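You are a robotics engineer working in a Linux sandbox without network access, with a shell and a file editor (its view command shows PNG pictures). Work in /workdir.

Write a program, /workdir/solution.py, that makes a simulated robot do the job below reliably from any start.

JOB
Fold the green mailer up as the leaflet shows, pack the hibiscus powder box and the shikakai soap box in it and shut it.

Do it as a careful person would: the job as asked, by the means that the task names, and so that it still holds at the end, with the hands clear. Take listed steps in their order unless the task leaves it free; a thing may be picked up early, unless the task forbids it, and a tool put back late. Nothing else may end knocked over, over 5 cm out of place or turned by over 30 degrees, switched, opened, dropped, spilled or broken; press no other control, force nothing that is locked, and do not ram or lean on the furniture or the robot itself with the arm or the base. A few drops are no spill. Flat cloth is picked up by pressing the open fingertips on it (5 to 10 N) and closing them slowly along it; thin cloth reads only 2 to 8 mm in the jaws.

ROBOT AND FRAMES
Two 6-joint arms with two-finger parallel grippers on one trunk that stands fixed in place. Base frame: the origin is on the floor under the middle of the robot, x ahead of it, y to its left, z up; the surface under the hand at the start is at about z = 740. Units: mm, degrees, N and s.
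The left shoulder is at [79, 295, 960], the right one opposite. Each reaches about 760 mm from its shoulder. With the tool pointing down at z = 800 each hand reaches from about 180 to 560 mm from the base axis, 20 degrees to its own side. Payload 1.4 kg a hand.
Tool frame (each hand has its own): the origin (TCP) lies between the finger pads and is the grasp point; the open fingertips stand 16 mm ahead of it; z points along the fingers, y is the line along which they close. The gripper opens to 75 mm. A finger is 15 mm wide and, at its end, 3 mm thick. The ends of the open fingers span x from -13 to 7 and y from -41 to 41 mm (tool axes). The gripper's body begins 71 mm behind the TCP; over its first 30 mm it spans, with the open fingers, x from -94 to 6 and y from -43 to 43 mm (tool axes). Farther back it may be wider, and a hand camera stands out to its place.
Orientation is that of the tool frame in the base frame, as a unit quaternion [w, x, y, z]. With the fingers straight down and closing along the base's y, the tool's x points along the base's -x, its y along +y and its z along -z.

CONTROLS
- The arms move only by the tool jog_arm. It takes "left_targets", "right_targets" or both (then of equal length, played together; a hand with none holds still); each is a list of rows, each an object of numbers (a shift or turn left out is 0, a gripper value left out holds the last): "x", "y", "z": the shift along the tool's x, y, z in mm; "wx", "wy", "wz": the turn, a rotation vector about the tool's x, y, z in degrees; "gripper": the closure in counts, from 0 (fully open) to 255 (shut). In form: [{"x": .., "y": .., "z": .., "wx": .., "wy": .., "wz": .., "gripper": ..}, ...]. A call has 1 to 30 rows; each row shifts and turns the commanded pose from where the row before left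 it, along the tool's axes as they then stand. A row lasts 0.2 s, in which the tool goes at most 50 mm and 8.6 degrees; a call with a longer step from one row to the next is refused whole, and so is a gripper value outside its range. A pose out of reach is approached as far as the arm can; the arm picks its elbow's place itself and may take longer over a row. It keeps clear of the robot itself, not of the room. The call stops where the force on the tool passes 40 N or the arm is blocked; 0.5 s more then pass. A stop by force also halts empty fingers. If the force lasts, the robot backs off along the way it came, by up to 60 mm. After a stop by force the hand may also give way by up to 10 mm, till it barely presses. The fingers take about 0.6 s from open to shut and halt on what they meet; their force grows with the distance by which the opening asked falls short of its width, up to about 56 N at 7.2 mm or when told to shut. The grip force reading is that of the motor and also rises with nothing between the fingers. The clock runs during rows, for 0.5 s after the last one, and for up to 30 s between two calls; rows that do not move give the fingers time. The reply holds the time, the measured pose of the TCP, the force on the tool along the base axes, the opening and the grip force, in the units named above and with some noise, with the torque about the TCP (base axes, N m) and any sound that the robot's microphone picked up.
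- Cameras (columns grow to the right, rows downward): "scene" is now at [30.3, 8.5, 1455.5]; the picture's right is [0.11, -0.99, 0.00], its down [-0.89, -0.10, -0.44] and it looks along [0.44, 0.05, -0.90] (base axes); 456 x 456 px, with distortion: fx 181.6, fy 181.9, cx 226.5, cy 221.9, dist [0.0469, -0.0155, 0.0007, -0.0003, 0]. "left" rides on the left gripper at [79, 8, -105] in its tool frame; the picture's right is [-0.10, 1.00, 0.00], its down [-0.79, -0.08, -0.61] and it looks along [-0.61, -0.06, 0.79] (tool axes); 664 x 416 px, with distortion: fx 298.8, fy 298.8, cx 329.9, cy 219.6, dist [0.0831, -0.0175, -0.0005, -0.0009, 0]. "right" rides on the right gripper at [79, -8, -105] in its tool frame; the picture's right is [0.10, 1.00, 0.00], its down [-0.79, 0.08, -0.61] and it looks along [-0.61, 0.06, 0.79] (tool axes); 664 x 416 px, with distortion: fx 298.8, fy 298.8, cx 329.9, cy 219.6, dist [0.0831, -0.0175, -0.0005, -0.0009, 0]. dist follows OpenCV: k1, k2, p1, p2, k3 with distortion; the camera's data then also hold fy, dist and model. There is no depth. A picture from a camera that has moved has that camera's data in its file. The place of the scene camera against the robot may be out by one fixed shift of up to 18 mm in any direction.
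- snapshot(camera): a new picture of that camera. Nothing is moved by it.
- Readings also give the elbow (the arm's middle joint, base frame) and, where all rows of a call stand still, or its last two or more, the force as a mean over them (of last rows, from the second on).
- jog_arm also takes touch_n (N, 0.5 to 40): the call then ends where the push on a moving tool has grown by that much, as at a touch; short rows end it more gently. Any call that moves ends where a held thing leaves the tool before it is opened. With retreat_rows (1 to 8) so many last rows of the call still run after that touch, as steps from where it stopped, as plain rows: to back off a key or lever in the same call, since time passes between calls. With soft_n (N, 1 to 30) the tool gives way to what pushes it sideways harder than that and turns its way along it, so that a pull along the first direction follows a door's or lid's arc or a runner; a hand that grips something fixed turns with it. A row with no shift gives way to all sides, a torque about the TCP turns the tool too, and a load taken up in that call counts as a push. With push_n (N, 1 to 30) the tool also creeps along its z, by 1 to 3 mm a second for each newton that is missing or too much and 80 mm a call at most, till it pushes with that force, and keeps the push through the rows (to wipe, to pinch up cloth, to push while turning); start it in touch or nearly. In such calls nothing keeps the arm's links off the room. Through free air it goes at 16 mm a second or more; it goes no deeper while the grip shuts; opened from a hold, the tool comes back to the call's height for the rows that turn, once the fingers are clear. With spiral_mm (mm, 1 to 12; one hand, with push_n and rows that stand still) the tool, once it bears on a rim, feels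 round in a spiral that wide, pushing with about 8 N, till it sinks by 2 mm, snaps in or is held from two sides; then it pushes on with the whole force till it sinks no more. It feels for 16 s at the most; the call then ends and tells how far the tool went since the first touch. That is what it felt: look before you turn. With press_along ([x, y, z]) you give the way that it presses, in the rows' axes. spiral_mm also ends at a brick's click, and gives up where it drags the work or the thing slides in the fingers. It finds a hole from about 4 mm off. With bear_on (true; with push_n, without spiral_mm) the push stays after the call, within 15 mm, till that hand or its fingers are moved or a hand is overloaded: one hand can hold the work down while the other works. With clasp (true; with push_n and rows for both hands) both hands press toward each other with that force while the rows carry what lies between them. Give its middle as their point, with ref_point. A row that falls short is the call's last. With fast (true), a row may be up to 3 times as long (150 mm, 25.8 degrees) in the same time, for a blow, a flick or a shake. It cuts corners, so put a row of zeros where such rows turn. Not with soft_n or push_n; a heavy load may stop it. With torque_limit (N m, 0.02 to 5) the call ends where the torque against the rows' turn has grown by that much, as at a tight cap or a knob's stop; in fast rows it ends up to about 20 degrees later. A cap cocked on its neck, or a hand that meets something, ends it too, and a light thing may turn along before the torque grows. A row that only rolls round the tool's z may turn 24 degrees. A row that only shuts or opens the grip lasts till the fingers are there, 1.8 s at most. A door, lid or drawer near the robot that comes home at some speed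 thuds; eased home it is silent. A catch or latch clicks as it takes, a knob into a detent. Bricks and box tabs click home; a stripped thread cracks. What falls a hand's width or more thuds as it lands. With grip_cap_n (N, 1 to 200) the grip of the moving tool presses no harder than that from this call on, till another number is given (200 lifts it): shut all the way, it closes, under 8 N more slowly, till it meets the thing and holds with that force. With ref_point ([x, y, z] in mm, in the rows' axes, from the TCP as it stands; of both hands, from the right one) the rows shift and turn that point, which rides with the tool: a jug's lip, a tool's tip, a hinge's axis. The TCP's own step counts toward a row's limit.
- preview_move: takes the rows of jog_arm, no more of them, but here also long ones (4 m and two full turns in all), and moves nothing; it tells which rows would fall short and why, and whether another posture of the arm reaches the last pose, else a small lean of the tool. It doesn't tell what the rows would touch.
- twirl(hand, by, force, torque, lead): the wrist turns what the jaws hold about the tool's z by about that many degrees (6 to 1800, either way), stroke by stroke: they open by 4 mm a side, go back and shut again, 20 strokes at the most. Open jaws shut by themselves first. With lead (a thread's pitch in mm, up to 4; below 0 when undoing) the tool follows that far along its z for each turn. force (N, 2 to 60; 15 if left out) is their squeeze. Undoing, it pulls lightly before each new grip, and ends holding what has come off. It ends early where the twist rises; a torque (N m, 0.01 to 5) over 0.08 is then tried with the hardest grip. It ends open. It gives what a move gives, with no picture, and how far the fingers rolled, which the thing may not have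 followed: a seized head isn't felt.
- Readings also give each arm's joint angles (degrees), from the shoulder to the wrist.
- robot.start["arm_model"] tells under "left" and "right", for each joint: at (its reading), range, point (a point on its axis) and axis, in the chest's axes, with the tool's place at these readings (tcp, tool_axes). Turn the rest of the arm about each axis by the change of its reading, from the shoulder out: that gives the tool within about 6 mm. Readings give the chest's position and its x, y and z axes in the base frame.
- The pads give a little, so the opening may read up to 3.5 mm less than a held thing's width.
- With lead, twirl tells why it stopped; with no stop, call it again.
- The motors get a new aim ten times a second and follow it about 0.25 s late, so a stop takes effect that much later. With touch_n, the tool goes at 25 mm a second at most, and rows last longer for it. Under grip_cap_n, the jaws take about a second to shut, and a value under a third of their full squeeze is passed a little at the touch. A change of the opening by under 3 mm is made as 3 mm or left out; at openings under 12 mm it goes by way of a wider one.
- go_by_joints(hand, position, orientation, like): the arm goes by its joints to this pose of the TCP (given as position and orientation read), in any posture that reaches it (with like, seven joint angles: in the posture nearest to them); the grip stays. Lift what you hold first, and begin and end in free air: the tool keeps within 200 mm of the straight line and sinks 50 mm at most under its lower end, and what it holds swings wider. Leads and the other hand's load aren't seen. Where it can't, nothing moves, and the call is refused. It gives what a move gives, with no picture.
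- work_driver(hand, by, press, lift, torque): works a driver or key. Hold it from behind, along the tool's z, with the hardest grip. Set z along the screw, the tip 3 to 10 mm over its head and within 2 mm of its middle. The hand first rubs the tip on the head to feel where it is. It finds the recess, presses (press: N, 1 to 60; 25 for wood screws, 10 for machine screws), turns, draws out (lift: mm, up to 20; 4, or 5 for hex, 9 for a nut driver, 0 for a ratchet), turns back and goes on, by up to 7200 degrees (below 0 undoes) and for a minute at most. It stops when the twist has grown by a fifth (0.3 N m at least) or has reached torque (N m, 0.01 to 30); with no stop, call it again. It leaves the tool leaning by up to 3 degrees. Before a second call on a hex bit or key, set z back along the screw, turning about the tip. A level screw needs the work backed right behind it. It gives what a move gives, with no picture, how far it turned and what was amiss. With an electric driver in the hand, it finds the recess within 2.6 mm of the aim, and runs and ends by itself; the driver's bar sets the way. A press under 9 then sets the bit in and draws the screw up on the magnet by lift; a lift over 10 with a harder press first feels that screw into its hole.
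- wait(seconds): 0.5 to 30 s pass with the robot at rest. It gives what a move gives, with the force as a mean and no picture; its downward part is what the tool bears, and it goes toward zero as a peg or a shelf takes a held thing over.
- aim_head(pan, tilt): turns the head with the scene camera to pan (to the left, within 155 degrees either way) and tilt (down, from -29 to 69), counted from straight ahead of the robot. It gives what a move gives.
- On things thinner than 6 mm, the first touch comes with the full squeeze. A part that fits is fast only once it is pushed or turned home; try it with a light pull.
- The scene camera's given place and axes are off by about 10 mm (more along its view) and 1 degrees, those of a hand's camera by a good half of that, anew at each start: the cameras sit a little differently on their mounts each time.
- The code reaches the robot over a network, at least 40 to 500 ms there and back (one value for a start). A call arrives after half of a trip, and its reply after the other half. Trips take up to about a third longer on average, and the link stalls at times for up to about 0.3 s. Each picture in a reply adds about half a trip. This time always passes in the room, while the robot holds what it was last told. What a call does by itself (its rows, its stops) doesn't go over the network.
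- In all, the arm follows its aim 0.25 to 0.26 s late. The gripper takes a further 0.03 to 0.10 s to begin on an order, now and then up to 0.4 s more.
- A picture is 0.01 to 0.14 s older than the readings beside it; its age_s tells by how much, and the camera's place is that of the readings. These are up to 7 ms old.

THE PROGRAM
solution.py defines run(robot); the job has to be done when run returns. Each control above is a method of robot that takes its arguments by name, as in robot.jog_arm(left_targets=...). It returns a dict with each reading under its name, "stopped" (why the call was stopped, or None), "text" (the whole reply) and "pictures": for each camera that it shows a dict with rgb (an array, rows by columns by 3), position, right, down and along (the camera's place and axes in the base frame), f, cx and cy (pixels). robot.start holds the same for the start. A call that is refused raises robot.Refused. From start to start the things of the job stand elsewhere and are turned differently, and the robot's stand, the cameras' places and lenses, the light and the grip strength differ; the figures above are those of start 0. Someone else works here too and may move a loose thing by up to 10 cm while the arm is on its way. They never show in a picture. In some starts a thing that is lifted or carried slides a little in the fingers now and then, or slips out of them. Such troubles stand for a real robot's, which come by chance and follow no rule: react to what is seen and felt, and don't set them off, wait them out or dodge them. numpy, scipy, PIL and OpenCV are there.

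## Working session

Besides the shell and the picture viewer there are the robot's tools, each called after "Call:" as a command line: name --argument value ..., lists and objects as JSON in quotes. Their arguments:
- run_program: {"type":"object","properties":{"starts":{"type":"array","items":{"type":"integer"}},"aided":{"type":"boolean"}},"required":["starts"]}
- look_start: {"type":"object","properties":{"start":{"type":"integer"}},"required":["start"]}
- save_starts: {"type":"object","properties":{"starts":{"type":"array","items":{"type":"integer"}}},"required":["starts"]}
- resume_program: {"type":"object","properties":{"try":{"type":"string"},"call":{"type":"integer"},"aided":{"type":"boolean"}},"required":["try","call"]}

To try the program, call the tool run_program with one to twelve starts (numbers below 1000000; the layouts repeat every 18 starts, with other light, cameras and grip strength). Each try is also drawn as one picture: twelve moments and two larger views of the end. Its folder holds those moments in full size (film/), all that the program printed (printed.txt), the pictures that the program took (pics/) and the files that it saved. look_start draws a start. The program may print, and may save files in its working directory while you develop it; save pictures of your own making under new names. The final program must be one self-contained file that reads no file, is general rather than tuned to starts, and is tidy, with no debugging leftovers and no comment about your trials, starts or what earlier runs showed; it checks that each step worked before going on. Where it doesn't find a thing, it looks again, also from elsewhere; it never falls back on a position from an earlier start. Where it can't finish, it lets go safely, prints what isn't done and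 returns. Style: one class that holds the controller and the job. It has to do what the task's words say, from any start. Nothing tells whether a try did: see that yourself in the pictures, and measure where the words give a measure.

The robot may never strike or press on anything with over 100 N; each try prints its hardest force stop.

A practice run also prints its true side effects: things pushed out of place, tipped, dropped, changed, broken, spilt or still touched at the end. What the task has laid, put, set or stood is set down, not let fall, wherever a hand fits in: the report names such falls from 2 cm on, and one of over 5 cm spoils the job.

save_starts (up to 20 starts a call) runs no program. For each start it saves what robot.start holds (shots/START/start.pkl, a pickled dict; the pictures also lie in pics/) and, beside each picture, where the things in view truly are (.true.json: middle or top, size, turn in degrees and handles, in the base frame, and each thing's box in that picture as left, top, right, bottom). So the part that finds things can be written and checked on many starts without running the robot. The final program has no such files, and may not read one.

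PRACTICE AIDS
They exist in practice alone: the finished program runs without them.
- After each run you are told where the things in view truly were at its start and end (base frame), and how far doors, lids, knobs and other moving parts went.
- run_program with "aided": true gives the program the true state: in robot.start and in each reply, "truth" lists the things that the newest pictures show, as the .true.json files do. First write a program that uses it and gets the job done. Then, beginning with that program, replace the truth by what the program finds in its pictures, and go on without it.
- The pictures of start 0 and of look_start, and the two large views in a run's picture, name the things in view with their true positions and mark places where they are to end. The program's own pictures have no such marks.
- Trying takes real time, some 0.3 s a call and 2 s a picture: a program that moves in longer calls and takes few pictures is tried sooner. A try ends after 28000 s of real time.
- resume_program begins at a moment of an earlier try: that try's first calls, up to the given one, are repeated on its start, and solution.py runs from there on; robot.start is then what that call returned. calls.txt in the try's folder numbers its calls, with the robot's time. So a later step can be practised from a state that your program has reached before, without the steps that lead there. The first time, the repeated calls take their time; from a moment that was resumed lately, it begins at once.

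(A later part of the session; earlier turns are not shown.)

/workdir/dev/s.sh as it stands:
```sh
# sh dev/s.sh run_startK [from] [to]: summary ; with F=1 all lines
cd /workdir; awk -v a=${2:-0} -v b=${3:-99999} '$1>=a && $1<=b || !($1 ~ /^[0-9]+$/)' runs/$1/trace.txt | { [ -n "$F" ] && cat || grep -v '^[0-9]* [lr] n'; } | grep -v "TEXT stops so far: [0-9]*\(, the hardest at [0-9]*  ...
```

```bash
cd /workdir && cat src/f_folding.py
```

```text
    # -------------------------------------------------------------------------------- folding

    def pry(self, name, hinge, out, length, tool, tilts, dwell):
        """Lifts a flat panel a little, so that a finger fits under it.

        One fingertip holds the card down just past the hinge, the other catches the panel's edge, and
        the hand tips over the first.
        """
        hand, axis, outer = self.worker, np.cross(out, Z), np.sign(tool[:, 1] @ out)
        hinge, wide = np.r_[hinge, CARD], length + 9

        def on(place, width, tilt=-2.5, force=0 * Z, share=0.33, **more):
            """The inner fingertip at a place; the outer one bears a share of the force."""
            return Way(place, spin(axis, tilt) @ tool, force, low_corner(tool, -outer * width / 2),
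                       torque=np.cross(share * width * out, force), **more)

        self.approach(hand, on(hinge + 50 * Z, wide, opening=wide))
        for shift in (0, -5, 5):
            place = hinge + shift * out
            self.move(hand, on(place + 9 * Z, wide, opening=wide), cap=200)
            self.settle(hand)
            self.move(hand, on(place - 4 * Z, wide), on(place, wide, force=-19 * Z), step=6)
            self.move(hand, *[on(place, length - 3, force=-19 * Z - out, opening=length - 5)] * 5, cap=22)
            self.grip(hand, length - 14, rows=4, cap=10)
            width = self.opening(hand, length - 3)
            if length - 12 < width < length + 1:
                break
            self.move(hand, on(place, width), on(place + 16 * Z, width), step=8)
        else:
            raise Setback('the edge of the card could not be caught')
        pivot = hinge + out * (length + 1.5 - width)
        for tilt in tilts:
            self.move(hand, on(pivot, width, tilt - 2.5, -17 * Z, 0, opening=length - 20, folds={name: tilt}), turn=2)
            if self.reading[hand + '_gripper_force'] < 2.5 and self.script is None:
                break
        else:
            self.dwell(dwell)
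        self.grip(hand, FULL_OPENING, rows=2)
        tipped = spin(axis, tilt - 2.5)
        self.move(hand, on(pivot + tipped @ (8 * Z + 3 * out), width, tilt - 2.5, folds={name: 10}),
                  on(pivot + tipped @ (25 * Z + 8 * out) + 20 * Z, width, tilt - 2.5))
        self.look(hand)

    def take_edge(self, name, hinge, out, length, tool, rise):
        """Pinches a panel that has risen by some degrees, with a tool that would stand upright at 90.

        A low one is first scooped up to 25 degrees. Gives its angle and the pinch's distance from the hinge.
        """
        hand, axis, hinge = self.worker, np.cross(out, Z), np.r_[hinge, CARD / 2]
        angle, depth = max(rise, 25), min(23, (length * cos_sin(rise)[1] - CARD) / cos_sin(25)[1])
        raised, tool = spin(axis, angle), spin(axis, angle - 90) @ tool
        point = low_corner(tool, -15 * np.sign(tool[:, 1] @ raised[:, 2]))
        if rise < 20:
            edge = hinge + out * length * cos_sin(rise)[0]
            self.approach(hand, Way(edge + 8 * out + 50 * Z, tool, point=point, opening=30),
                          Way(edge + 8 * out + 6 * Z, tool, point=point))
            self.move(hand, Way(edge + 8 * out, tool, -1.5 * Z, point),
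                      Way(edge - out * (depth + 2), tool, -Z - out, point), step=6)
        else:
            clear = hinge + spin(axis, rise) @ (out * (length + 12) - 11 * Z)
            self.approach(hand, Way(clear + 25 * (out + Z), tool, point=point, opening=30), Way(clear, tool, point=point))
        inside = hinge + raised @ out * (length - depth)
        self.move(hand, Way(inside - raised @ Z * CARD / 2, tool, point=point, folds={name: angle}), step=6)
        self.pinch(hand, Way(inside, tool, point=point * [1, 0, 1]))
        return angle, length - depth

    def raise_front(self):
        """Folds the front wall well past upright, so that it springs back to stand."""
        hand, hinge, tool = self.worker, np.array([22, -56.5, CARD / 2]), leaning(30)
        if self.fold('front') < 6:
            self.look(hand)
            self.pry('front', hinge[:2], -Y, 63, DOWN, (15, 27), 30)
            self.require(self.fold('front') > 6, 'the front wall did not lift')
        start, radius = self.take_edge('front', hinge[:2], -Y, 63, tool, self.fold('front'))

        def turned_to(angle, effort=0.0, opening=None, radius=radius + 3):
            place = hinge - spin(-X, angle) @ Y * radius
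            force = -np.interp(angle, [100, 110], [6, 8]) * effort * Z
            return Way(place, spin(-X, angle - 90) @ tool, force, opening=opening, folds={'front': angle},
                       torque=np.cross(hinge - place, force) - 260 * effort * X)

        for angles in np.array_split(np.linspace(start + 7, 147, 13), 3):
            self.move(hand, *[turned_to(angle, 1) for angle in angles], turn=4)
        self.check_card(hand)
        self.dwell(30)
        self.move(hand, *[turned_to(86 + 61 * share, share) for share in (0.75, 0.5, 0.25, 0)])
        self.move(hand, turned_to(86, opening=30), turned_to(86), turned_to(86), turned_to(86, radius=115))

    def lift_wing(self):
        self.look(self.worker)
        self.pry('wingR', (82, 186), X, 54, leaning(30, 90), (15, 25, 31), 5)

    def raise_back(self, second_hold):
        """Swings the lid, and with it the back wall, up by a wing while the helper holds the blank down."""
        hand, helper, out = self.worker, self.helper, np.array(cos_sin(-25))
        at, flat = np.array([136, 178]) - 16 * out, self.fold('back') < 30

        def scooping(depth, angle, off, opening=None):
            return astride('wingR', {'wingR': angle}, at + (16 - depth) * out, -25, 27 - angle, off, opening=opening)

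        def swung(back, wing, azimuth, force=0, opening=None, away=0):
            way = astride('wingR', {'back': back, 'wingR': wing}, at + away * np.array(cos_sin(azimuth)), azimuth,
                          force=-force * Z, point=TIP / 2, opening=opening)
            return way._replace(tool=astride('wingR', {'back': min(back, 78 + 0.4 * back), 'wingR': wing}, at, azimuth).tool)

        if flat:
            self.hold_down((-20, 20), spin(X, 20) @ leaning(10))
            self.look(hand)
            rise = max(self.fold('wingR'), 6)
            near = scooping(-10, rise, 6, 22)
            self.approach(hand, near._replace(place=near.place + 50 * Z), near)
            self.move(hand, scooping(9, rise, 7), step=6)
            self.move(hand, scooping(11, 27, 9), scooping(24, 27, 8), step=8)
            self.pinch(hand, scooping(24, 27, 0), cap=10)
            self.move(hand, swung(15, 27, -22), swung(30, 25, -10), swung(45, 22, 3), swung(60, 18, 15),
                      swung(75, 12, 25), swung(90, 5, 28, 1), swung(92, 5, 28, 5), step=14, turn=6)
            self.check_card(hand)
            self.lift_off(helper, 30)
            self.hold_down((-200, 20), second_hold)
        else:
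            self.hold_down((-200, 20), second_hold)
            folds = self.fold('back'), self.fold('wingR'), 28
            self.approach(hand, swung(*folds, opening=40, away=70), swung(*folds, away=45))
            self.move(hand, swung(*folds), step=10)
            self.pinch(hand, swung(*folds), cap=10)
        self.move(hand, swung(105, 0, 28, 4), swung(120, -5, 26, 4), swung(135, -10, 24, 4), swung(145, -10, 22, 4),
                  swung(158, -10, 22, 5), step=10, turn=6)
        self.check_card(hand)
        self.dwell(90)
        self.move(hand, swung(145, -10, 22, 3), swung(120, -5, 26, 2), swung(100, 0, 28), swung(86, 0, 28), step=14)
        self.move(hand, *[swung(84, 0, 28, opening=40)] * 2, swung(84, 0, 28, away=60), cap=200)
        self.lift_off(helper, 70)

    def swings(self, flip):
        """The variants of raising the back wall by the wing of one side."""
        holds = leaning(35), spin(X, 10) @ DOWN @ spin(Z, -90), spin(X, 40) @ DOWN @ spin(Z, -90)
        return [sided(partial(self.raise_back, hold), flip) for hold in holds]

    def swing_cost(self, flip):
        scripts = (self.rehearse(variant, {**self.angles, 'front': 87})[0] for variant in self.swings(flip))
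        return min(self.discomfort(script, POSES).min() for script in scripts)

    def hold_down(self, at, tool):
        place = np.r_[at, CARD]
        self.approach(self.helper, Way(place + 65 * Z, tool, opening=0), Way(place + 11 * Z, tool))
        self.move(self.helper, Way(place - 8 * Z, tool), Way(place, tool, -14 * Z), step=8)
        self.holding.add(self.helper)

    def hold_front(self, force):
        """The helper pins the mailer to the table by its front wall, leaning out of the worker's way."""
        self.take_front(self.helper, -42, leaning(42))
        height = self.reached(self.helper)[2]
        self.move(self.helper, *[self.front_grip(-42, leaning(42), height, force=f) for f in (force / 2, force)], step=5)
        self.look(self.worker)

    def push_ear(self, wall):
        """Pushes an ear far in from behind with the shut fingers, so that it springs back square."""
        hand, name, back = self.worker, wall + ' earR', wall == 'back'

        def behind(angle, off=7, push=0.0, down=0.0, up=0, wall_angle=None):
            late = np.clip((angle - 50) / 65, 0, 1)
            folds = {wall: wall_angle or (86 - 6 * late if back else 89), name: angle}
            if back:
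                at, tool = (131.9, 85 - 1.5 * late), along_side(33 + 30 * late, 23 + 21 * late)
            else:
                at, tool = (126.9, -96.5), along_side(33, 18 - 8 * late)
            return Way(on_card(name, folds, *at, -off) + up * np.array([0.5, 0, 1.2]), tool,
                       push * panel_frames(folds)[name][0][:, 2] - back * down * Z, opening=0, folds={name: angle})

        first = behind(min(self.fold(name), 0), 22, wall_angle=self.fold(wall))._replace(folds={})
        self.approach(hand, first._replace(place=first.place + [22, 0, 54]), first)
        self.move(hand, behind(0), behind(15, push=1.5), behind(30, push=1.5), step=8)
        self.move(hand, *[behind(angle, push=1.5, down=angle / 120) for angle in (45, 60, 75, 90)], step=8, turn=4)
        self.move(hand, *[behind(angle, 5, 1.5, 1) for angle in (105, 120, 135, 150)], step=6, turn=4)
        self.dwell(20)
        self.move(hand, behind(130, push=1, down=1), behind(110, push=0.6, down=1), behind(90, push=0.3), behind(78),
                  behind(75, 16), behind(75, 16, up=50), step=12)
        self.expect({name: 88, 'back': min(self.fold('back'), 72)})

    def fold_ears(self):
        self.hold_front(15)
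        for wall in ('back', 'front'):
            if self.fold(wall + ' earR') < EAR_IN:
                self.push_ear(wall)
        self.let_go(self.helper)

    def nudge_back(self):
        """Pushes the lid forward by a wing and lets it come back slowly.

        The back wall then stays upright; if it leans, its ear stands too high for the side to roll over it.
        """
        def behind(angle, off=10, x=122, up=0):
            return Way(on_card('back', {'back': angle}, x, 175, -off) + up * Z, along_side(30, 35), opening=0)

        hand, start = self.worker, self.fold('back')
        self.fly(hand, behind(start, 32, 168, 20))
        self.move(hand, behind(start, 32))
        self.move(hand, behind(start), behind(87), behind(96), step=6)
        self.move(hand, behind(88), behind(81), behind(75), step=4)
        self.move(hand, behind(75, 22), behind(75, 22, 168, 20))
        self.expect({'back': 84})

    def crease_side(self):
        """Takes a side by its free edge and folds its outer wall, which then stays half way up."""
        hand, rise = self.worker, self.fold('outerR') + self.fold('topR') + self.fold('innerR')
        _, radius = self.take_edge('innerR', (163.1, -5), X, 62.2, along_side(90, 30), rise)

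        def bent(angles, force=0.0, opening=None, radius=radius):
            tool, folds = along_side(sum(angles), 30), side_angles(*angles)
            return Way(on_card('innerR', folds, 163.1 + radius, -5), tool, force * spin(-Y, sum(angles)) @ Z,
                       low_corner(tool), opening, folds=folds)

        most, rest = np.array([82, 4, 18]), np.array([40, 0, 5])
        self.move(hand, *[bent((outer, 5, 20), 1.5) for outer in (12, 30, 50, 70)], bent(most, 1.5), turn=4, step=12)
        self.check_card(hand)
        self.dwell(5)
        self.move(hand, *[bent(rest + (most - rest) * share, share) for share in (0.75, 0.5, 0.25, 0)], step=15)
        self.move(hand, bent(rest, opening=30), bent(rest), bent(rest), bent(rest, radius=78), step=10)

    def roll_side(self):
        """Pushes a side up and rolls it over the ears with one finger, till the jaws straddle the wall.

        A side that is already bent far over is pushed up by its outer wall instead.
        """
        hand, start = self.worker, (self.fold('outerR'), self.fold('topR'), self.fold('innerR'))

        def pushing(angles, tilt, opening, force=(0, 0), radius=40, off=0, panel='innerR'):
            tool, folds, finger = along_side(tilt, 28), side_angles(*angles), -1 if panel == 'innerR' else 1
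            point = low_corner(tool, finger * np.sign(tool[0, 1]) * (opening / 2 + 1))
            return Way(on_card(panel, folds, PANELS[panel].hinge[0] + radius, 3, -CARD / 2 - off), tool,
                       np.array([force[0], 0, force[1]]), point, opening, folds=folds)

        def raising(outer, tilt, force=0, off=0):
            return pushing((outer, *start[1:]), tilt, 55, (-force, 0), 48, off, 'outerR')

        def tucking(top, inner):
            reach = 95.5 - on_card('innerR', side_angles(90, top, inner), 207.1, 0, -CARD / 2)[0]
            return pushing((90, top, inner), 90, reach, (0, -3), 44)

        if start[1] + start[2] < 60:
            near = pushing(start, 28, 20, off=22)
            ways = [pushing(start, 28, 20), pushing(((start[0] + 90) / 2, 5, 18), 45, 40, (-1, 0)),
                    pushing((90, 10, 22), 60, 60, (-2, -1)), pushing((90, 35, 35), 75, 75, (-2, -3)),
                    pushing((90, 55, 45), 88, 75, (-1, -4))]
        else:
            near = raising(start[0], 33, off=18)
            ways = [raising(start[0], 33), raising((start[0] + 90) / 2, 42, 2), raising(90, 52, 4), raising(90, 80, 3)]
        self.approach(hand, near._replace(place=near.place + [25, 0, 40]), near)
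        self.move(hand, *ways, step=9, turn=5)
        self.move(hand, *[tucking(*angles) for angles in ((65, 55), (72, 65), (78, 75)) for _ in range(3)], step=5)

    def on_wall(self, opening, height=26, force=0):
        tool = along_side(90, 28)
        return Way(np.array([90.6, 3, height]), tool, -force * Z, low_corner(tool), opening,
                   folds=side_angles(90, 82, 98))

    def seat_side(self):
        """Squeezes the double wall shut and strokes it down till both tabs have clicked.

        The grip is light, for the outer finger has to slide before the inner wall can sink.
        """
        hand, on_wall = self.worker, self.on_wall
        for stroke, squeeze in enumerate((13, 13, 16, 10, 13)):
            if stroke:
                self.move(hand, *[self.goal[hand]._replace(opening=20)] * 2, on_wall(20, 48), *[on_wall(12, 48)] * 2,
                          on_wall(12), step=8, cap=200)
            self.move(hand, *[on_wall(0)] * 8, cap=200)
            self.require(6 < self.opening(hand, 8.7) < 12, 'the side wall is not in the jaws')
            self.move(hand, *[on_wall(0)] * 6, cap=squeeze)
            start = self.reached(hand)[2]
            for force in (12, 18, 22, 25, 28, 31):
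                self.move(hand, *[on_wall(None, start, force)] * 2, step=3)
                if self.reached(hand)[2] < 21 or (self.clicks >= 2 and force >= 22):
                    break
            self.move(hand, *[on_wall(None, self.reached(hand)[2] + 4)] * 2, step=6)
            if stroke and self.clicks >= 2:
                break
        self.move(hand, *[self.goal[hand]._replace(opening=26)] * 3, on_wall(26, 110), cap=200)

    def fold_side(self):
        def rise():
            return self.fold('outerR') + self.fold('topR') + self.fold('innerR')

        self.hold_front(18)
        if self.fold('outerR') > STANDING:
            self.clicks = 2
            self.approach(self.worker, self.on_wall(26, 110), self.on_wall(26, 80))
            self.move(self.worker, self.on_wall(26), step=12)
        else:
            if self.fold('outerR') < 20:
                for _ in range(2):
                    if rise() < 6:
                        self.pry('innerR', (163.1, 0), X, 62.2, leaning(26, 90), (15, 25, 33), 3)
                self.require(5 < rise() < 60, 'the side did not lift')
                self.crease_side()
            for _ in range(2):
                if not self.locked('L' if self.flip > 0 else 'R'):
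                    self.nudge_back()
                self.look(self.worker)
                if self.fold('back') > 82:
                    break
            self.require(self.fold('outerR') > 20, 'the side did not stay up')
            self.clicks = 0
            self.roll_side()
        self.seat_side()
        if self.clicks >= 2:
            self.clicked.add('R' if self.flip > 0 else 'L')
        self.expect({'back': 89, 'back earR': 90, 'front earR': 90})
        self.let_go(self.helper)

    def locked(self, side):
        """A side that is not held by its tabs springs half way down again."""
        return side in self.clicked and self.angles['outer' + side] > STANDING

    def is_packed(self, name):
        return name in self.packed

    def pack(self, name, slot):
        """Brings a box in under the standing lid and slides it to the back, out of the tuck flap's way."""
        hand = self.worker

        def at(height, y=3):
            return Way(np.array([slot, y, CARD + height]), leaning(PACKING_LEAN, 90), point=PAD_CENTRE)

        def deliver():
            self.approach(hand, at(130, y=-70), at(105, y=-15), at(90, y=-4))
            self.set_down(hand, name, at, at(10, y=11)._replace(force=Y))
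            self.move(hand, at(90, y=-4), at(130, y=-70), step=15)

        if self.script is not None:
            return deliver()
        for _ in range(3):
            self.locate_box(name)
            self.rest(self.helper)
            grips = self.box_grips(name, [hand], [PACKING_LEAN])
            if grips:
                self.transfer(name, grips[0], deliver)
                return self.spot_boxes(self.view('scene'))
            self.park(name, NOWHERE, [hand])
        raise Setback(f'the {name} cannot be gripped')

    def crease_flap(self, name, at, azimuth, most, effort):
        """Pinches a flap of the standing lid and bends it, so that it stays about half way in.

        effort gives the force and the torque for a place of the fingers.
        """
        hand, start, rest = self.worker, self.fold(name), 0.56 * most
        lid = {'back': self.fold('back'), 'lid': self.fold('lid')}

        def bent(angle, share=0.0, away=0, opening=None):
            way = astride(name, {**lid, name: angle}, at + away * np.array(cos_sin(azimuth)), azimuth, opening=opening)
            force, torque = effort(way.place)
            return way._replace(force=share * force, torque=share * torque)

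        self.approach(hand, bent(start, away=62, opening=36), bent(start, away=33))
        self.move(hand, bent(start), step=10)
        self.pinch(hand, bent(start))
        self.move(hand, bent(start + 15, 0.8), *[bent(angle, 1) for angle in np.linspace(start + 25, most, 8)], turn=4)
        self.check_card(hand)
        self.dwell(4)
        self.move(hand, bent((most + rest) / 2, 0.5), bent(rest), bent(rest, opening=36), bent(rest), bent(rest),
                  bent(rest, away=48), turn=5)
        self.look(hand)
        self.require(self.fold(name) > 25, 'a flap did not stay bent')

    def squeeze_flap(self, name, hinge, inward, edge, lean, torque, give=0):
        """Folds a half bent flap over with one finger while the other stands behind the lid.

        give is how far the lid leans along meanwhile. Stops at 138 degrees and gives the function
        that makes the ways for further angles.
        """
        hand, start = self.worker, self.fold(name)
        first = min(start, 85)
        rotation, origin = panel_frames(self.mirrored(self.angles))['lid']
        cos_lean, sin_lean = cos_sin(lean)
        tool = rotation @ pointing(inward * cos_lean - edge * sin_lean,
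                                   (edge * cos_lean + inward * sin_lean) * (1 if name == 'tuck' else -1))

        def squeezed(angle, effort=0.0, gap=1, radius=44, away=0, opening=None):
            c, s = cos_sin(angle)
            height = radius * s - CARD / 2 * c + give * np.interp(angle, [first, 90, 102, 138], [0, 1, 0.9, 0])
            depth = -radius * c - CARD / 2 * s - 6 * sin_lean - away
            opening = opening or height + CARD / 2 + gap
            return Way(rotation @ (hinge + inward * depth + Z * (height - opening / 2)) + origin, tool,
                       rotation @ (inward * s + Z * max(c, 0)) * effort * torque / radius, opening=opening,
                       folds={name: angle})

        self.approach(hand, squeezed(first, gap=10, away=45), squeezed(first, gap=10, away=16))
        self.move(hand, *[squeezed(angle, np.interp(angle, [start, start + 35], [0.1, 0.9]), 10)
                          for angle in np.linspace(first, 90, 5)], step=5)
        self.move(hand, squeezed(102, 1, 8), squeezed(114, 1, 5), squeezed(126, 1), step=4)
        self.move(hand, *[squeezed(138, 1)] * 3, step=4, cap=20)
        return squeezed

    def fold_wing(self):
        hand = self.worker
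        self.hold_front(15)
        if self.fold('wingR') < 35:
            self.crease_flap('wingR', np.array([114, 182]), 35, 102, lambda place: (0 * Z, -190 * Z))
        squeezed = self.squeeze_flap('wingR', np.array([82, 183, 0]), -X, Y, 25, 200)
        self.move(hand, *[squeezed(150, 1, radius=42)] * 2, *[squeezed(153, 1, radius=40)] * 4, step=4)
        self.dwell(25)
        self.move(hand, *[way for way in (squeezed(150, 0.8, radius=42), squeezed(135, 0.6), squeezed(125, 0.4, 4),
                                          squeezed(116, 0.3, opening=54)) for _ in range(2)], step=6, cap=200)
        self.move(hand, squeezed(100, opening=54), squeezed(80, opening=54), step=2)
        self.move(hand, squeezed(80, away=45, opening=54))
        self.expect({'wingR': 92})
        self.let_go(self.helper)

    def on_lid(self, angle, off=1.5, force=0):
        return Way(LID_HINGE + spin(X, angle) @ [-45, off, 75], spin(Y, -35) @ spin(X, 10) @ DOWN, -force * Z,
                   opening=0, folds={'lid': angle})

    def lower_lid(self):
        """Lowers the lid with the tuck flap squeezed under it, and lets the flap spring against the front wall.

        The flap is not folded flat, for it is its spring that keeps the lid down. The helper lets go
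        before the squeeze, as the flap would come down on its gripper, and is left on the lid.
        """
        hand, helper, push = self.worker, self.helper, 1.2 * Y - 3 * Z
        if self.fold('tuck') < 30:
            self.hold_front(15)
            self.crease_flap('tuck', np.array([57, 264.7]), 45, 76,
                             lambda place: (push, 215 * X + np.cross(([0, 57, 174] - place) * (Y + Z), push)))
            self.let_go(helper)
            self.rest(helper)
            self.look(hand)
        upright, give = self.fold('lid') < 16, np.interp(self.fold('tuck'), [50, 80], [12, 0])
        held = self.squeeze_flap('tuck', np.array([20, 229.3, 0]), -Y, X, 40, 215 * upright, give)(138)
        self.require((held.place - self.reached(hand)) @ held.tool[:, 2] < 15, 'the tuck flap did not fold')
        start = self.fold('lid')

        def lowered(angle, effort=0.0, opening=None, away=0, up=0, tuck=130):
            tool = spin(X, angle - start) @ held.tool
            place = LID_HINGE + spin(X, angle - start) @ (held.place - LID_HINGE + up * Y) - away * tool[:, 2]
            force = spin(X, angle) @ [0, -np.interp(angle, [0, 25], [1, 2.8]), -np.interp(angle, [0, 45], [5, 1.5])]
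            return Way(place, tool, effort * force, opening=opening, folds={'lid': angle, 'tuck': tuck})

        self.loose_grip = True
        self.move(hand, lowered(start, 0.7 * upright), step=4)
        self.holding.add(hand)
        for angle in np.linspace(start, TUCKED, 11)[1:]:
            self.move(hand, lowered(angle, min(1, (angle - start) / (0.7 * abs(start) + 1))), turn=3)
        self.approach(helper, self.on_lid(TUCKED, 60), self.on_lid(TUCKED, 14))
        self.move(helper, self.on_lid(TUCKED, 0, 3), step=4)
        self.move(hand, *[lowered(TUCKED, 0, held.opening + 8, 0, 4)] * 2, lowered(TUCKED, 0, None, 25, 4, 110),
                  lowered(TUCKED, 0, None, 50, 4, 103), lowered(TUCKED, 0, None, 55, 35, 103), step=6)
        self.loose_grip = False

    def shut(self):
        """Gets the tuck flap in behind the front wall, then presses the lid home.

        The finger presses and rises where it has come to lie, since a pull along the lid would free the flap.
        """
        def in_place(rise, force=0):
            return on_lid(91, 0, force)._replace(place=self.reached(helper) + rise * Z)

        helper, on_lid, start = self.helper, self.on_lid, self.fold('lid')
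        if start < TUCKED:
            self.lower_lid()
        else:
            self.approach(helper, on_lid(start, 60), on_lid(start, 14))
        self.move(helper, *[on_lid(angle, 0, force) for angle, force in ((75, 4), (83, 5)) if angle > start],
                  on_lid(90, 0, 6), step=4)
        self.move(helper, *[in_place(-3, 12)] * 2, step=4)
        self.dwell(30)
        self.move(helper, in_place(0, 3), in_place(4), in_place(14), step=2)
        self.move(helper, in_place(60))
        self.expect({'lid': 91, 'tuck': 89})

    # ------------------------------------------------------------------------------- the job

    def stages(self, swing_flip):
        def folded(least, *names):
            return lambda: all(self.angles[name] >= least for name in names)

        def ears(side):
            return 'back ear' + side, 'front ear' + side

        sides, walls = (('right', 'R', 1), ('left', 'L', -1)), ('front', 'back', 'lid')
        wing = 'wingR' if swing_flip > 0 else 'wingL'
        return [
            Stage('the front wall is not up', folded(74, 'front'), ('front', 'front earR', 'front earL'),
                  [Variant(flip, hand, self.raise_front) for flip, hand in product((1, -1), SIDE)]),
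            Stage('the lid is not lifted', folded(6, wing), (wing,),
                  [Variant(swing_flip, hand, self.lift_wing) for hand in SIDE]),
            Stage('the back wall is not up', folded(74, 'back'), (*walls, *ears('R'), *ears('L'), 'wingR', 'wingL'),
                  self.swings(swing_flip)),
            *[Stage(f'the {word} ears are not in', folded(EAR_IN, *ears(side)), (*walls, *ears('R'), *ears('L')),
                    [sided(self.fold_ears, flip)]) for word, side, flip in sides],
            *[Stage(f'the {word} side is not locked', partial(self.locked, side),
                    (*walls, *ears(side), 'outer' + side, 'top' + side, 'inner' + side),
                    [sided(self.fold_side, flip)]) for word, side, flip in sides],
            *[Stage(f'the {name} is not packed', partial(self.is_packed, name), ('lid',),
                    [Variant(1, hand, partial(self.pack, name, slot), name) for hand in SIDE])
              for name, slot in zip(BOXES, (30, -32))],
            *[Stage(f'the {word} wing is not in', folded(83, 'wing' + side), ('lid', 'wing' + side),
                    [sided(self.fold_wing, flip)]) for word, side, flip in sides],
            Stage('the lid is not shut', folded(86, 'lid'), ('lid', 'tuck'),
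                  [sided(self.shut, flip) for flip in (1, -1)])]

    def attempt(self, stage):
        """Tries a stage till a look shows it done."""
        trouble, self.moving, self.failed_at = 'it did not hold', stage.folds, []
        for attempt in range(ATTEMPTS + 1):
            try:
                if attempt:
                    self.look()
                if stage.done():
                    return
                if attempt:
                    self.failed_at.append(self.pose)
                if attempt < ATTEMPTS:
                    self.flip, self.worker, action, _ = self.prepare(stage)
                    self.rest(self.helper)
                    action()
            except Setback as setback:
                trouble = str(setback)
                self.recover()
        raise Setback(trouble)

    def begin(self):
        """Gets to know the place, and gives the stages as they suit it."""
        self.survey()
        self.calibrate()
        stages = self.stages(min((1, -1), key=self.swing_cost))
        self.foresee(stages)
        return stages

    def do(self):
        left = self.stages(1)
        try:
            left = self.begin()
            while left:
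                self.later_zones.pop(left[0].title, None)
                self.attempt(left[0])
                left.pop(0)
        except Setback as setback:
            print(f'Not finished ({setback}):', '; '.join(stage.title for stage in left))
        self.recover()
```

```bash
cd /workdir && cat /tmp/z3.py; cat dev/off.py; cat dev/devwrap.py
```

```text
exec(open('/workdir/dev/off.py').read())
import os
print([f for f in os.listdir('/workdir/runs/096_start30') if f.startswith('state')])
j=job('/workdir/runs/096_start30/state_276.pkl'); j.pose=np.array([337,-154,-21.])
rest=j.balls('right',REST[None],0)
for toward,lean,x in product((0,180),(0,20,38,-20),(28,-28)):
    tool=leaning(lean,toward); out=[]
    for h in (110,36):
        m=j.moment('left',j.front_grip(x,tool,h)); q,mg,_=j.postures(m,j.pose[None]); b=j.balls('left',q,32)
        d=norm(b[0][:,None]-rest[0][None])-RADII-RADII[:,None]; i=np.unravel_index(d.argmin(),d.shape)
        out.append('tcp %s mg %.0f gap %.0f %s armgap %.0f'%(forward('left',q).tcp[0].round(),mg[0],d.min(),tuple(map(int,i)),min(arm_gap(b,rest)[0],arm_gap(rest,b)[0])))
    if mg[0]>0: print(toward,lean,x,*out)
"""offline job object from a saved state"""
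import glob,pickle,time,sys
exec(''.join(open(f).read() for f in sorted(glob.glob('/workdir/src/[a-f]_*.py'))))
np.set_printoptions(precision=1,suppress=True,linewidth=220)
class Fake:
    class Refused(Exception): pass
    def __init__(s):
        s.start={'text':'','stopped':None}
        for h in SIDE:
            c=forward(h,REST); s.start.update({h+'_position':c.tcp,h+'_orientation':np.roll(Rotation.from_matrix(c.tool).as_quat(),1),h+'_opening':0,h+'_gripper_force':0})
def job(path):
    j=MailerJob(Fake()); d=pickle.load(open(path,'rb')); j.__dict__.update({k:d[k] for k in('errors','pose','angles','boxes','packed','scene_camera')}); j.room=Room(*d['room']); return j
def explain(j,script,pose,rigid=ARM_BALLS,thr=8):
    poses=np.array([pose],float); yaw,centre=on_table(poses); resting={h:j.balls(h,REST[None],0) for h in SIDE}; arms=dict(resting); worst={}
    for i,m in enumerate(script):
        if m.tcp is None: arms[m.hand]=resting[m.hand]; continue
        q,margin,cmd=j.postures(m,poses); chain=forward(m.hand,q)._replace(tcp=centre+yaw@m.tcp,tool=yaw@m.tool); balls=arms[m.hand]=arm_balls(chain,m.opening)
        own=(balls[:,:rigid]-centre[:,None])@yaw; card=panel_cuboids(panel_frames(m.angles))
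        apart=norm(balls[:,:BULKY_BALLS,None]-arms[OTHER[m.hand]][:,None,:BULKY_BALLS])-RADII[:BULKY_BALLS]-RADII[:BULKY_BALLS,None]
        jn=np.minimum(q-LIMITS[:,0],LIMITS[:,1]-q)[0].argmin()+1
        v={f'joint{jn}':margin[0],'cmd':joint_margin(cmd)[0]+5,'room':j.room_gap(balls,RADII)[0],'trunk':(cuboid_gap(balls,TRUNK)-RADII).min(),'card':(cuboid_gap(own,card)-RADII[:rigid]).min(),'table':(own[...,2]-RADII[:rigid]).min(),'arms':min(apart[:,:ARM_BALLS].min(),apart[...,:ARM_BALLS].min()),'cardlee':j.card_leeway(m.angles,poses)[0]}
        if m.place[2]<6: v['support']=on_map(j.room.support,centre+yaw@m.place)[0]
        for k,a in v.items():
            if a<worst.get(k,(thr*(1 if k[0]=='j' or k in('cmd','cardlee') else 3),))[0]: worst[k]=(round(a),i,m.hand[0],m.place.round().astype(int).tolist())
    return worst


# ======================= development wrapper (not part of the program) =======================
import pickle, time, os, traceback, re
np.set_printoptions(precision=1, suppress=True, linewidth=220)
TN={'front wall':'front','back wall':'back','lid':'lid','tuck flap':'tuck'}
for _a,_b in (('right','R'),('left','L')):
    TN.update({_a+' outer wall':'outer'+_b,_a+' wall top':'top'+_b,_a+' inner wall':'inner'+_b,_a+' back ear':'back ear'+_b,_a+' front ear':'front ear'+_b,_a+' lid wing':'wing'+_b})
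def sh(n): return n.replace('back ear','be').replace('front ear','fe').replace('outer','o').replace('inner','i').replace('top','t').replace('wing','w')
def fm(v,d=0): return ','.join(f'%.{d}f'%a for a in v)
class Spy:
    def __init__(s,robot,job): s.r=robot; s.job=job; s.Refused=robot.Refused; s.start=robot.start
    def __getattr__(s,name):
        def f(**kw):
            r=getattr(s.r,name)(**kw); j=s.job; j.calls+=1; j.take_truth(r)
            odd=[l for l in r['text'].splitlines() if not re.match(r'(time|left_|right_|chest|head pan|left joints|right joints|heard: click|stops so far)',l)]
            if odd and name!='snapshot': j.log('TEXT',' | '.join(odd)[:400])
            if name=='snapshot': j.last_pic=(kw['camera'],r['pictures'][kw['camera']])
            return r
        return f
class Dev(MailerJob):
    def __init__(s,robot):
        s.calls=0; s.tang={}; s.tpose=None; s.tbox={}; s.shown={}; s.t0=time.time(); s.npic=0
        MailerJob.__init__(s,Spy(robot,s))
    def log(s,*a): open('trace.txt','a').write(' '.join(map(str,(s.calls,*a)))+'\n')
    def take_truth(s,r):
        piv={}
        for t in r.get('truth') or []:
            n=TN.get(t['name'][13:])
            if n: s.tang[n]=t['now']; piv[n]=t['pivot']
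            if t['name'].endswith(' box'): s.tbox[t['name']]=np.array([*t['centre'],t['yaw'],t.get('tilt',0)])
            if t['name']=='green mailer': s.tpose=np.array([*t['centre'][:2],t['yaw']]); s.tlift=(t['centre'][2]-741,t['tilt'])
    def off(s):
        if s.tpose is None or s.pose is None: return ''
        d=s.tpose-s.pose; return 'mv'+fm([*(spin(Z,-s.pose[2])@[*d[:2],0])[:2]*[s.flip,1],wrap(d[2])*s.flip],1)+(' lift%.0f,%.0f'%s.tlift if max(s.tlift)>1 else '')
    def play(s,hand,rows,cap=None):
        try: MailerJob.play(s,hand,rows,cap)
        finally:
            if rows and s.pose is not None:
                ch={n:round(a) for n,a in s.tang.items() if abs(a-s.shown.get(n,0))>1.5}; s.shown.update({n:s.tang[n] for n in ch}); r=s.reading; o=f'{hand[0]} n{len(rows)}'
                if hand in s.goal and norm(s.reached(hand)-s.goal[hand].place)<40: o+=f" g{fm(s.goal[hand].place)} e{fm(s.reached(hand)-s.goal[hand].place)} F{fm(spin(Z,-s.pose[2])@r[hand+'_wrist_force']*[s.flip,1,1])} op{r[hand+'_opening']:.1f}/{r[hand+'_gripper_force']:.0f}"
                else: o+=' fly '+fm(r[hand+'_position'])+' e%.0f'%norm(s.measured(hand)[0]-s.aim[hand][0])
                s.log(o,s.off(),' '.join(f'{sh(n)}={a}' for n,a in s.mirrored(ch).items()),'CLICK'*('heard: click' in r['text']),r['stopped'] or '')
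    def view(s,camera):
        v=MailerJob.view(s,camera); os.makedirs('v',exist_ok=True)
        pickle.dump(dict(cam=camera,pic=s.last_pic[1],read={k:a for k,a in s.reading.items() if k!='pictures'},x=s.errors,scene=s.scene_camera,pose=s.pose,angles=s.angles,tpose=s.tpose,tang=dict(s.tang),tbox=dict(s.tbox),locked=set(s.clicked)),open(f'v/{s.calls:04d}.pkl','wb')); return v
    def read_folds(s,views,pose):
        f=MailerJob.read_folds(s,views,pose); s.share=max(f.share,s.share); return f
    def look(s,*hands):
        if s.script is not None: return
        t=time.time(); s.share=0; MailerJob.look(s,*hands)
        s.log('LOOK %.2f %.0fs'%(s.share,time.time()-t),fm(s.pose),s.off(),' '.join(f'{sh(n)}={a:.0f}'+(f'/{s.tang[n]:.0f}' if n in s.tang and abs(s.tang[n]-a)>2 else '') for n,a in s.angles.items() if abs(a)>2 or abs(s.tang.get(n,0))>2))
    def locate_box(s,name):
        MailerJob.locate_box(s,name); s.log('BOX',name[:4],fm(s.boxes[name]),'true',fm(s.tbox.get(name,[])))
    def save(s,name):
        d={k:v for k,v in s.__dict__.items() if k not in('robot','reading','last_pic')}; d['room']=tuple(s.room) if s.room else None; d['goal']={}
        pickle.dump(d,open(f'state_{s.calls}.pkl','wb')); s.log('SAVE',name,'t%.0f real%.0f'%(s.reading['time'],time.time()-s.t0))
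    def load_state(s,run,call):
        s.__dict__.update(pickle.load(open(f'/workdir/runs/{run}/state_{call}.pkl','rb'))); s.moving=FOLDS; s.room=Room(*s.room); s.t0=time.time(); s.clicked=s.__dict__.pop('locked',s.clicked)
    def prepare(s,stage):
        t=time.time(); v=MailerJob.prepare(s,stage); sc=s.rehearse(v)[0]
        s.log('PREP',stage.title[4:18],fm(s.pose),v.flip,v.worker,'leeway %.0f'%s.leeway(sc,s.pose[None])[0],'%.0fs'%(time.time()-t)); s.save('prepared'); return v
    def course(s,cost,toll):
        tc,path=MailerJob.course(s,cost,toll); s.log('COURSE',fm(path[0]),'->',fm(path[-1]),'cost %.0f togo %.0f'%(at_poses(cost,path[-1:])[0],at_poses(tc,path[:1])[0])); return tc,path
    def attempt(s,stage):
        if s.RESUME and s.FIRST:
            if s.FIRST not in stage.title: return
            s.FIRST=None
        if not stage.done(): s.save(stage.title)
        if s.STOP and s.STOP in stage.title: raise Setback('dev stop')
        MailerJob.attempt(s,stage)
    def call(s,control,**kw):
        try: MailerJob.call(s,control,**kw)
        except Setback as e: s.log('SETBACK',e); raise
    def require(s,c,trouble):
        if s.script is None and not c: s.log('SETBACK',trouble)
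        MailerJob.require(s,c,trouble)
    def dwell(s,seconds):
        MailerJob.dwell(s,seconds)
        if s.script is None and s.RESUME and seconds>=20: s.robot.snapshot(camera='scene'); s.log('DWELL',*[f'{sh(n)}={a:.1f}' for n,a in s.mirrored(s.tang).items() if n in('back','lid','tuck','front')])
    def glance(s): MailerJob.glance(s); s.log('GLANCE',fm(s.pose),s.off())
    def begin(s):
        if s.RESUME:
            s.load_state(*s.RESUME[:2])
            if len(s.RESUME)>2:
                s.calls=s.RESUME[2]; s.aim={h:s.measured(h) for h in SIDE}; s.take_truth(s.reading); s.pose=s.tpose.copy(); s.angles={**s.angles,**s.tang}; s.recover(); s.glance(); s.look()
            return s.stages(min((1,-1),key=s.swing_cost) if s.angles['back']<30 else 1)
        st=MailerJob.begin(s); s.log('CAL',fm(s.pose),s.off(),*[fm(e,1) for e in s.errors.values()]); return st
    RESUME=None; STOP=None; FIRST=None
def _logged(n):
    def f(s,*a,**k):
        if s.script is None: s.log('>',n,*[x if isinstance(x,str) else fm(x) for x in a if isinstance(x,str) or isinstance(x,np.ndarray) and x.shape==(3,) and n in('put','pick')])
        return getattr(MailerJob,n)(s,*a,**k)
    return f
for _n in 'pry take_edge hold_down hold_front push_ear nudge_back crease_side roll_side seat_side crease_flap squeeze_flap carry drag park put pick draw_box slide_aside lift_wing recover'.split(): setattr(Dev,_n,_logged(_n))
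def main(robot,table={},stop=None):
    t=robot.start['time']; Dev.RESUME=None; Dev.STOP=stop
    if t>0: Dev.RESUME,Dev.FIRST,Dev.STOP=table[min(table,key=lambda k:abs(k-t))]
    s=Dev(robot)
    try: s.do()
    except Exception: s.log(traceback.format_exc()); print('CRASH',traceback.format_exc()[-300:])
    s.log('END real%.0f'%(time.time()-s.t0))
```

```bash
cd /workdir && sed -n 1,200p src/a_geometry.py
```

```text
"""Fold the green mailer as its leaflet shows, pack the two boxes in it and shut it.

Units are mm, degrees, N and s. The mailer's frame has its origin on the table under the middle
of the base panel, y toward the lid and z up. A pose of the mailer is (x, y, yaw) in the base frame.
"""
import re
from collections import namedtuple
from functools import partial
from itertools import islice, product

import cv2
import numpy as np
from scipy.ndimage import distance_transform_edt, grey_erosion, map_coordinates, uniform_filter
from scipy.optimize import least_squares
from scipy.sparse.csgraph import dijkstra
from scipy.spatial.distance import cdist
from scipy.spatial.transform import Rotation

X, Y, Z = np.eye(3)
TABLE = 740.0


# ---------------------------------------------------------------------------------- geometry

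def unit(v):
    v = np.asarray(v, float)
    return v / (np.linalg.norm(v, axis=-1, keepdims=True) + 1e-12)


def norm(v):
    return np.sqrt(np.sum(np.square(v), -1))


def cos_sin(degrees):
    return np.cos(np.radians(degrees)), np.sin(np.radians(degrees))


def wrap(degrees):
    return (degrees + 180) % 360 - 180


def spin(axis, degrees):
    """Rotation about an axis; an array of angles gives an array of matrices."""
    x, y, z = axis
    k = np.array([[0, -z, y], [z, 0, -x], [-y, x, 0]]) / np.sqrt(x * x + y * y + z * z)
    c, s = cos_sin(np.asarray(degrees, float)[..., None, None])
    return np.eye(3) + s * k + (1 - c) * (k @ k)


def turned(rotation, v):
    """Rotations applied to vectors, both with any leading dimensions."""
    return (rotation @ np.asarray(v, float)[..., None])[..., 0]


def from_vector(degrees):
    return Rotation.from_rotvec(np.radians(degrees)).as_matrix()


def to_vector(rotation):
    return np.degrees(Rotation.from_matrix(rotation).as_rotvec())


def nearest_rotation(matrix):
    u, _, v = np.linalg.svd(matrix)
    return u @ v


def pointing(z, x):
    """Tool orientation with the fingers along z and the tool's x as near to x as can be."""
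    z = unit(z)
    x = unit(x - z * (x @ z))
    return np.array([x, np.cross(z, x), z]).T


def on_table(pose):
    """Rotation and origin of a frame that lies on the table at (x, y, yaw)."""
    pose = np.asarray(pose, float)
    return spin(Z, pose[..., 2]), pose * [1, 1, 0] + TABLE * Z


def placed(points, poses):
    """Points of the mailer's frame in the base frame, for one pose or for each of several."""
    yaw, centre = on_table(poses)
    return points @ np.swapaxes(yaw, -1, -2) + centre[..., None, :]


def cuboid_gap(points, cuboids):
    """Distance of each point from the nearest of some cuboids (rotation, centre, half sizes)."""
    gap = np.full(points.shape[:-1], 1e3)
    for rotation, centre, half in cuboids:
        gap = np.minimum(gap, norm(np.maximum(abs((points - centre) @ rotation) - half, 0)))
    return gap


# ------------------------------------------------------------------------------------- arms

SIDE = {'left': 1, 'right': -1}
OTHER = {'left': 'right', 'right': 'left'}
ARM_BASE = {hand: np.array([60, 300.0 * side, 960]) for hand, side in SIDE.items()}
LIMITS = np.array([[-148, 173], [-88, 118], [2, 175], [-88, 88], [2, 178], [-118, 118]], float)
STIFFNESS = np.array([80, 80, 80, 10, 10, 10.0])          # of the joints, N m per radian
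UPPER_ARM, FOREARM, WRIST_DROP = 264.0, np.array([245, 0, 60.0]), 74.0
FLANGE_TO_TCP = np.array([-44, 0, -166.3])
DOWN = np.diag([-1.0, 1, -1])
TIP = np.array([0, 0, 16.0])                              # between the fingertips, tool frame
FULL_OPENING = 75.0
TRUNK_OUTLINE = np.array([166, 425.0])                    # half sizes of the plate that bears the arms
PEDESTAL = 92.0                                           # radius of the column under that plate
TRUNK = [(np.eye(3), np.array(centre, float), np.array(half, float)) for centre, half in (
    ((0, 0, 828), (*TRUNK_OUTLINE, 29)), ((77, 300, 920), (56, 56, 85)), ((77, -300, 920), (56, 56, 85)),
    ((5, 0, 1170), (40, 40, 320)))]                       # plate, shoulders and the head's mast

# The arm as balls (x, y, z, radius): on the forearm, on the wrist, on the gripper, on a finger.
FOREARM_BALLS = np.array([(0, 0, 0, 52)] + [(x, 0, 58, 40) for x in (0, 48, 96, 144, 192)], float)
WRIST_BALLS = np.array([(0, -14, 74, 42), (0, 14, 74, 42), (48, 0, 5, 35), (72, 0, 5, 35)], float)
BODY_BALLS = np.array([(x, y, -83, 22) for x in (-76, -44, -12) for y in (-24, 24)]
                      + [(-44, 0, z, 34) for z in (-112, -140, -168)]
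                      + [(83, -10, -113, 22), (83, 10, -113, 22), (15, 0, -118, 14),
                         (42, 0, -118, 14), (-84, 0, -101, 21)], float)
FINGER_BALLS = np.array([(0, 2, 11, 5), (0, 3, 1, 6), (-11, 3, 1, 6), (-2, 4, -12, 8),
                         (-20, 4, -12, 8), (-4, 6, -27, 10), (-32, 6, -27, 10), (-7, 9, -44, 13),
                         (-28, 9, -44, 13), (-48, 9, -44, 13), (-9, 13, -58, 14),
                         (-38, 13, -58, 14), (-68, 13, -58, 14)], float)
RADII = np.concatenate([FOREARM_BALLS, WRIST_BALLS, BODY_BALLS, FINGER_BALLS, FINGER_BALLS])[:, 3]
ARM_BALLS = len(FOREARM_BALLS) + len(WRIST_BALLS)
BULKY_BALLS = ARM_BALLS + len(BODY_BALLS)

Chain = namedtuple('Chain', 'tcp tool pivots axes forearm wrist')


def forward(hand, q):
    """The arm at joint angles q (any leading dimensions)."""
    side, q = SIDE[hand], np.asarray(q, float)
    yawed = spin(Z, -side * q[..., 0])
    upper = yawed @ spin(Y, q[..., 1])
    forearm = upper @ spin(Y, q[..., 2] - 90)
    wrist = forearm @ spin(Y, q[..., 3] - 90)
    rolled = wrist @ spin(X, side * (q[..., 4] - 90))
    flange = rolled @ spin(Z, side * q[..., 5])
    shoulder = ARM_BASE[hand] + 20 * yawed[..., 0]
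    elbow = shoulder + UPPER_ARM * upper[..., 2]
    knuckle = elbow + forearm @ FOREARM
    centre = knuckle - WRIST_DROP * wrist[..., 2]
    pivots = np.stack([ARM_BASE[hand] + 0 * elbow, shoulder, elbow, knuckle, centre, centre], -2)
    axes = np.stack([-side * yawed[..., 2]] + [yawed[..., 1]] * 3
                    + [side * wrist[..., 0], side * rolled[..., 2]], -2)
    return Chain(centre + flange @ FLANGE_TO_TCP, flange @ DOWN, pivots, axes, forearm, wrist)


def inverse(hand, tcp, tool):
    """Joint angles for tool poses, and how far they stay from the joints' and the reach's limits."""
    side, flange = SIDE[hand], tool @ DOWN
    centre = tcp - flange @ FLANGE_TO_TCP - ARM_BASE[hand]
    yaw = np.arctan2(centre[..., 1], centre[..., 0])
    m = spin(Z, -np.degrees(yaw)) @ flange
    pitch = np.arctan2(m[..., 0, 2], m[..., 2, 2])
    out = norm(centre[..., :2]) - 20 + WRIST_DROP * np.sin(pitch)
    up = centre[..., 2] + WRIST_DROP * np.cos(pitch)
    span, fore = np.hypot(out, up), norm(FOREARM)
    bend = np.arccos(np.clip((span**2 - UPPER_ARM**2 - fore**2) / (2 * UPPER_ARM * fore), -1, 1))
    lift = np.arctan2(out, up) - np.arctan2(fore * np.sin(bend), UPPER_ARM + fore * np.cos(bend))
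    elbow = bend + np.arctan2(FOREARM[2], FOREARM[0])
    q = np.degrees(np.stack([-side * yaw, lift, elbow, pitch + np.pi - lift - elbow,
                             np.pi / 2 - side * np.arcsin(np.clip(m[..., 1, 2], -1, 1)),
                             side * np.arctan2(m[..., 1, 0], m[..., 1, 1])], -1))
    return q, np.minimum(joint_margin(q), (UPPER_ARM + fore - span) / 2)


def joint_margin(q):
    return np.minimum(q - LIMITS[:, 0], LIMITS[:, 1] - q).min(-1)


def arm_balls(chain, opening):
    """Centres of the balls that stand for the arm; their radii are RADII."""
    finger = FINGER_BALLS[:, :3] + Y * opening / 2
    parts = ((FOREARM_BALLS, chain.forearm, chain.pivots[..., 2, :]),
             (WRIST_BALLS, chain.wrist, chain.pivots[..., 4, :]),
             (np.r_[BODY_BALLS[:, :3], finger, finger * [1, -1, 1]], chain.tool, chain.tcp))
    return np.concatenate([balls[:, :3] @ np.swapaxes(rotation, -1, -2) + origin[..., None, :]
                           for balls, rotation, origin in parts], -2)


def arm_gap(balls, others):
    """The gap between one arm, short of its gripper, and the bulk of the other."""
    apart = norm(balls[..., :ARM_BALLS, None, :] - others[..., None, :BULKY_BALLS, :])
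    return (apart - RADII[:BULKY_BALLS] - RADII[:ARM_BALLS, None]).min((-2, -1))


def joint_torques(chain, point, force, torque=np.zeros(3)):
    """Torques (N m) at the joints from a force at a point and a torque in N mm."""
    moments = np.cross(point[..., None, :] - chain.pivots, force[..., None, :]) + torque[..., None, :]
    return (chain.axes * moments).sum(-1) / 1000


def gravity_torques(hand, q):
    """Torques of the links' weights on the three joints that sag under them."""
    chain = forward(hand, q)
    p = np.moveaxis(chain.pivots, -2, 0)
    loads = (((p[1] + p[2]) / 2, 1.2, 1), ((p[2] + p[3]) / 2, 1.0, 2), ((p[3] + p[4]) / 2, 0.4, 3),
             (p[4], 0.4, 4), (chain.tcp + chain.tool @ [-36, 0, -90], 0.7, 5))
```

```bash
cd /workdir && python3 /tmp/z3.py; sh dev/s.sh 096_start30 276 300; grep -h "meet the other" runs/09[0-5]*/trace.txt | cut -c1-150 | head; grep -l "meet the other" runs/*/trace.txt
```

```text
['state_276.pkl', 'state_235.pkl', 'state_250.pkl', 'state_197.pkl', 'state_40.pkl']
0 20 -28 tcp [ 287. -200.  872.] mg -3 gap -11 (9, 33) armgap 10 tcp [ 290. -206.  800.] mg 5 gap 27 (9, 26) armgap 47
0 38 28 tcp [ 336. -225.  876.] mg 8 gap -13 (9, 33) armgap 7 tcp [ 337. -225.  801.] mg 15 gap 26 (9, 26) armgap 72
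0 38 -28 tcp [ 284. -205.  875.] mg 25 gap -7 (9, 31) armgap 0 tcp [ 285. -206.  801.] mg 32 gap 14 (9, 24) armgap 70
276 LOOK 0.91 4s 337,-154,-21 mv-5.7,6.6,-0.2 f=87 feR=-8 feL=0/-8 wL=15
276 SAVE the back wall is not up t536 real469
277 COURSE 337,-154,-21 -> 360,-100,-105 cost 152 togo 264
277 > park shikakai soap box
279 BOX shik 581,82,21 true 587,84,749,21,0
281 > pick left shikakai soap box 581,82,21
290 > put left shikakai soap box 560,180,40
297 COURSE 337,-154,-21 -> 360,-100,-105 cost 102 togo 209
297 > carry
298 TEXT left hand out of reach, approached as far as the arm can: row 17 (row 17: the arm would meet the other arm; short by 20.0 mm and 1.0 degrees)
298 SETBACK a move fell short
298 > recover
299 TEXT left hand out of reach, approached as far as the arm can: row 8 (row 8: the arm would meet the other arm; short by 10.0 mm and 0.0 degrees)
299 SETBACK a move fell short
300 TEXT left hand out of reach, approached as far as the arm can: row 8 (row 8: the arm would meet the other arm; short by 9.0 mm and 0.0 degrees)
300 SETBACK a move fell short
846 TEXT right hand out of reach, approached as far as the arm can: row 6 (row 6: the arm would meet the other arm; short by 5.0 mm and 1.0 degrees)
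713 TEXT left hand out of reach, approached as far as the arm can: row 5 (row 5: the arm would meet the other arm; short by 3.0 mm and 0.0 degrees)
runs/087_start22/trace.txt
runs/091_start29/trace.txt
runs/091_start95/trace.txt
runs/096_start30/trace.txt
```

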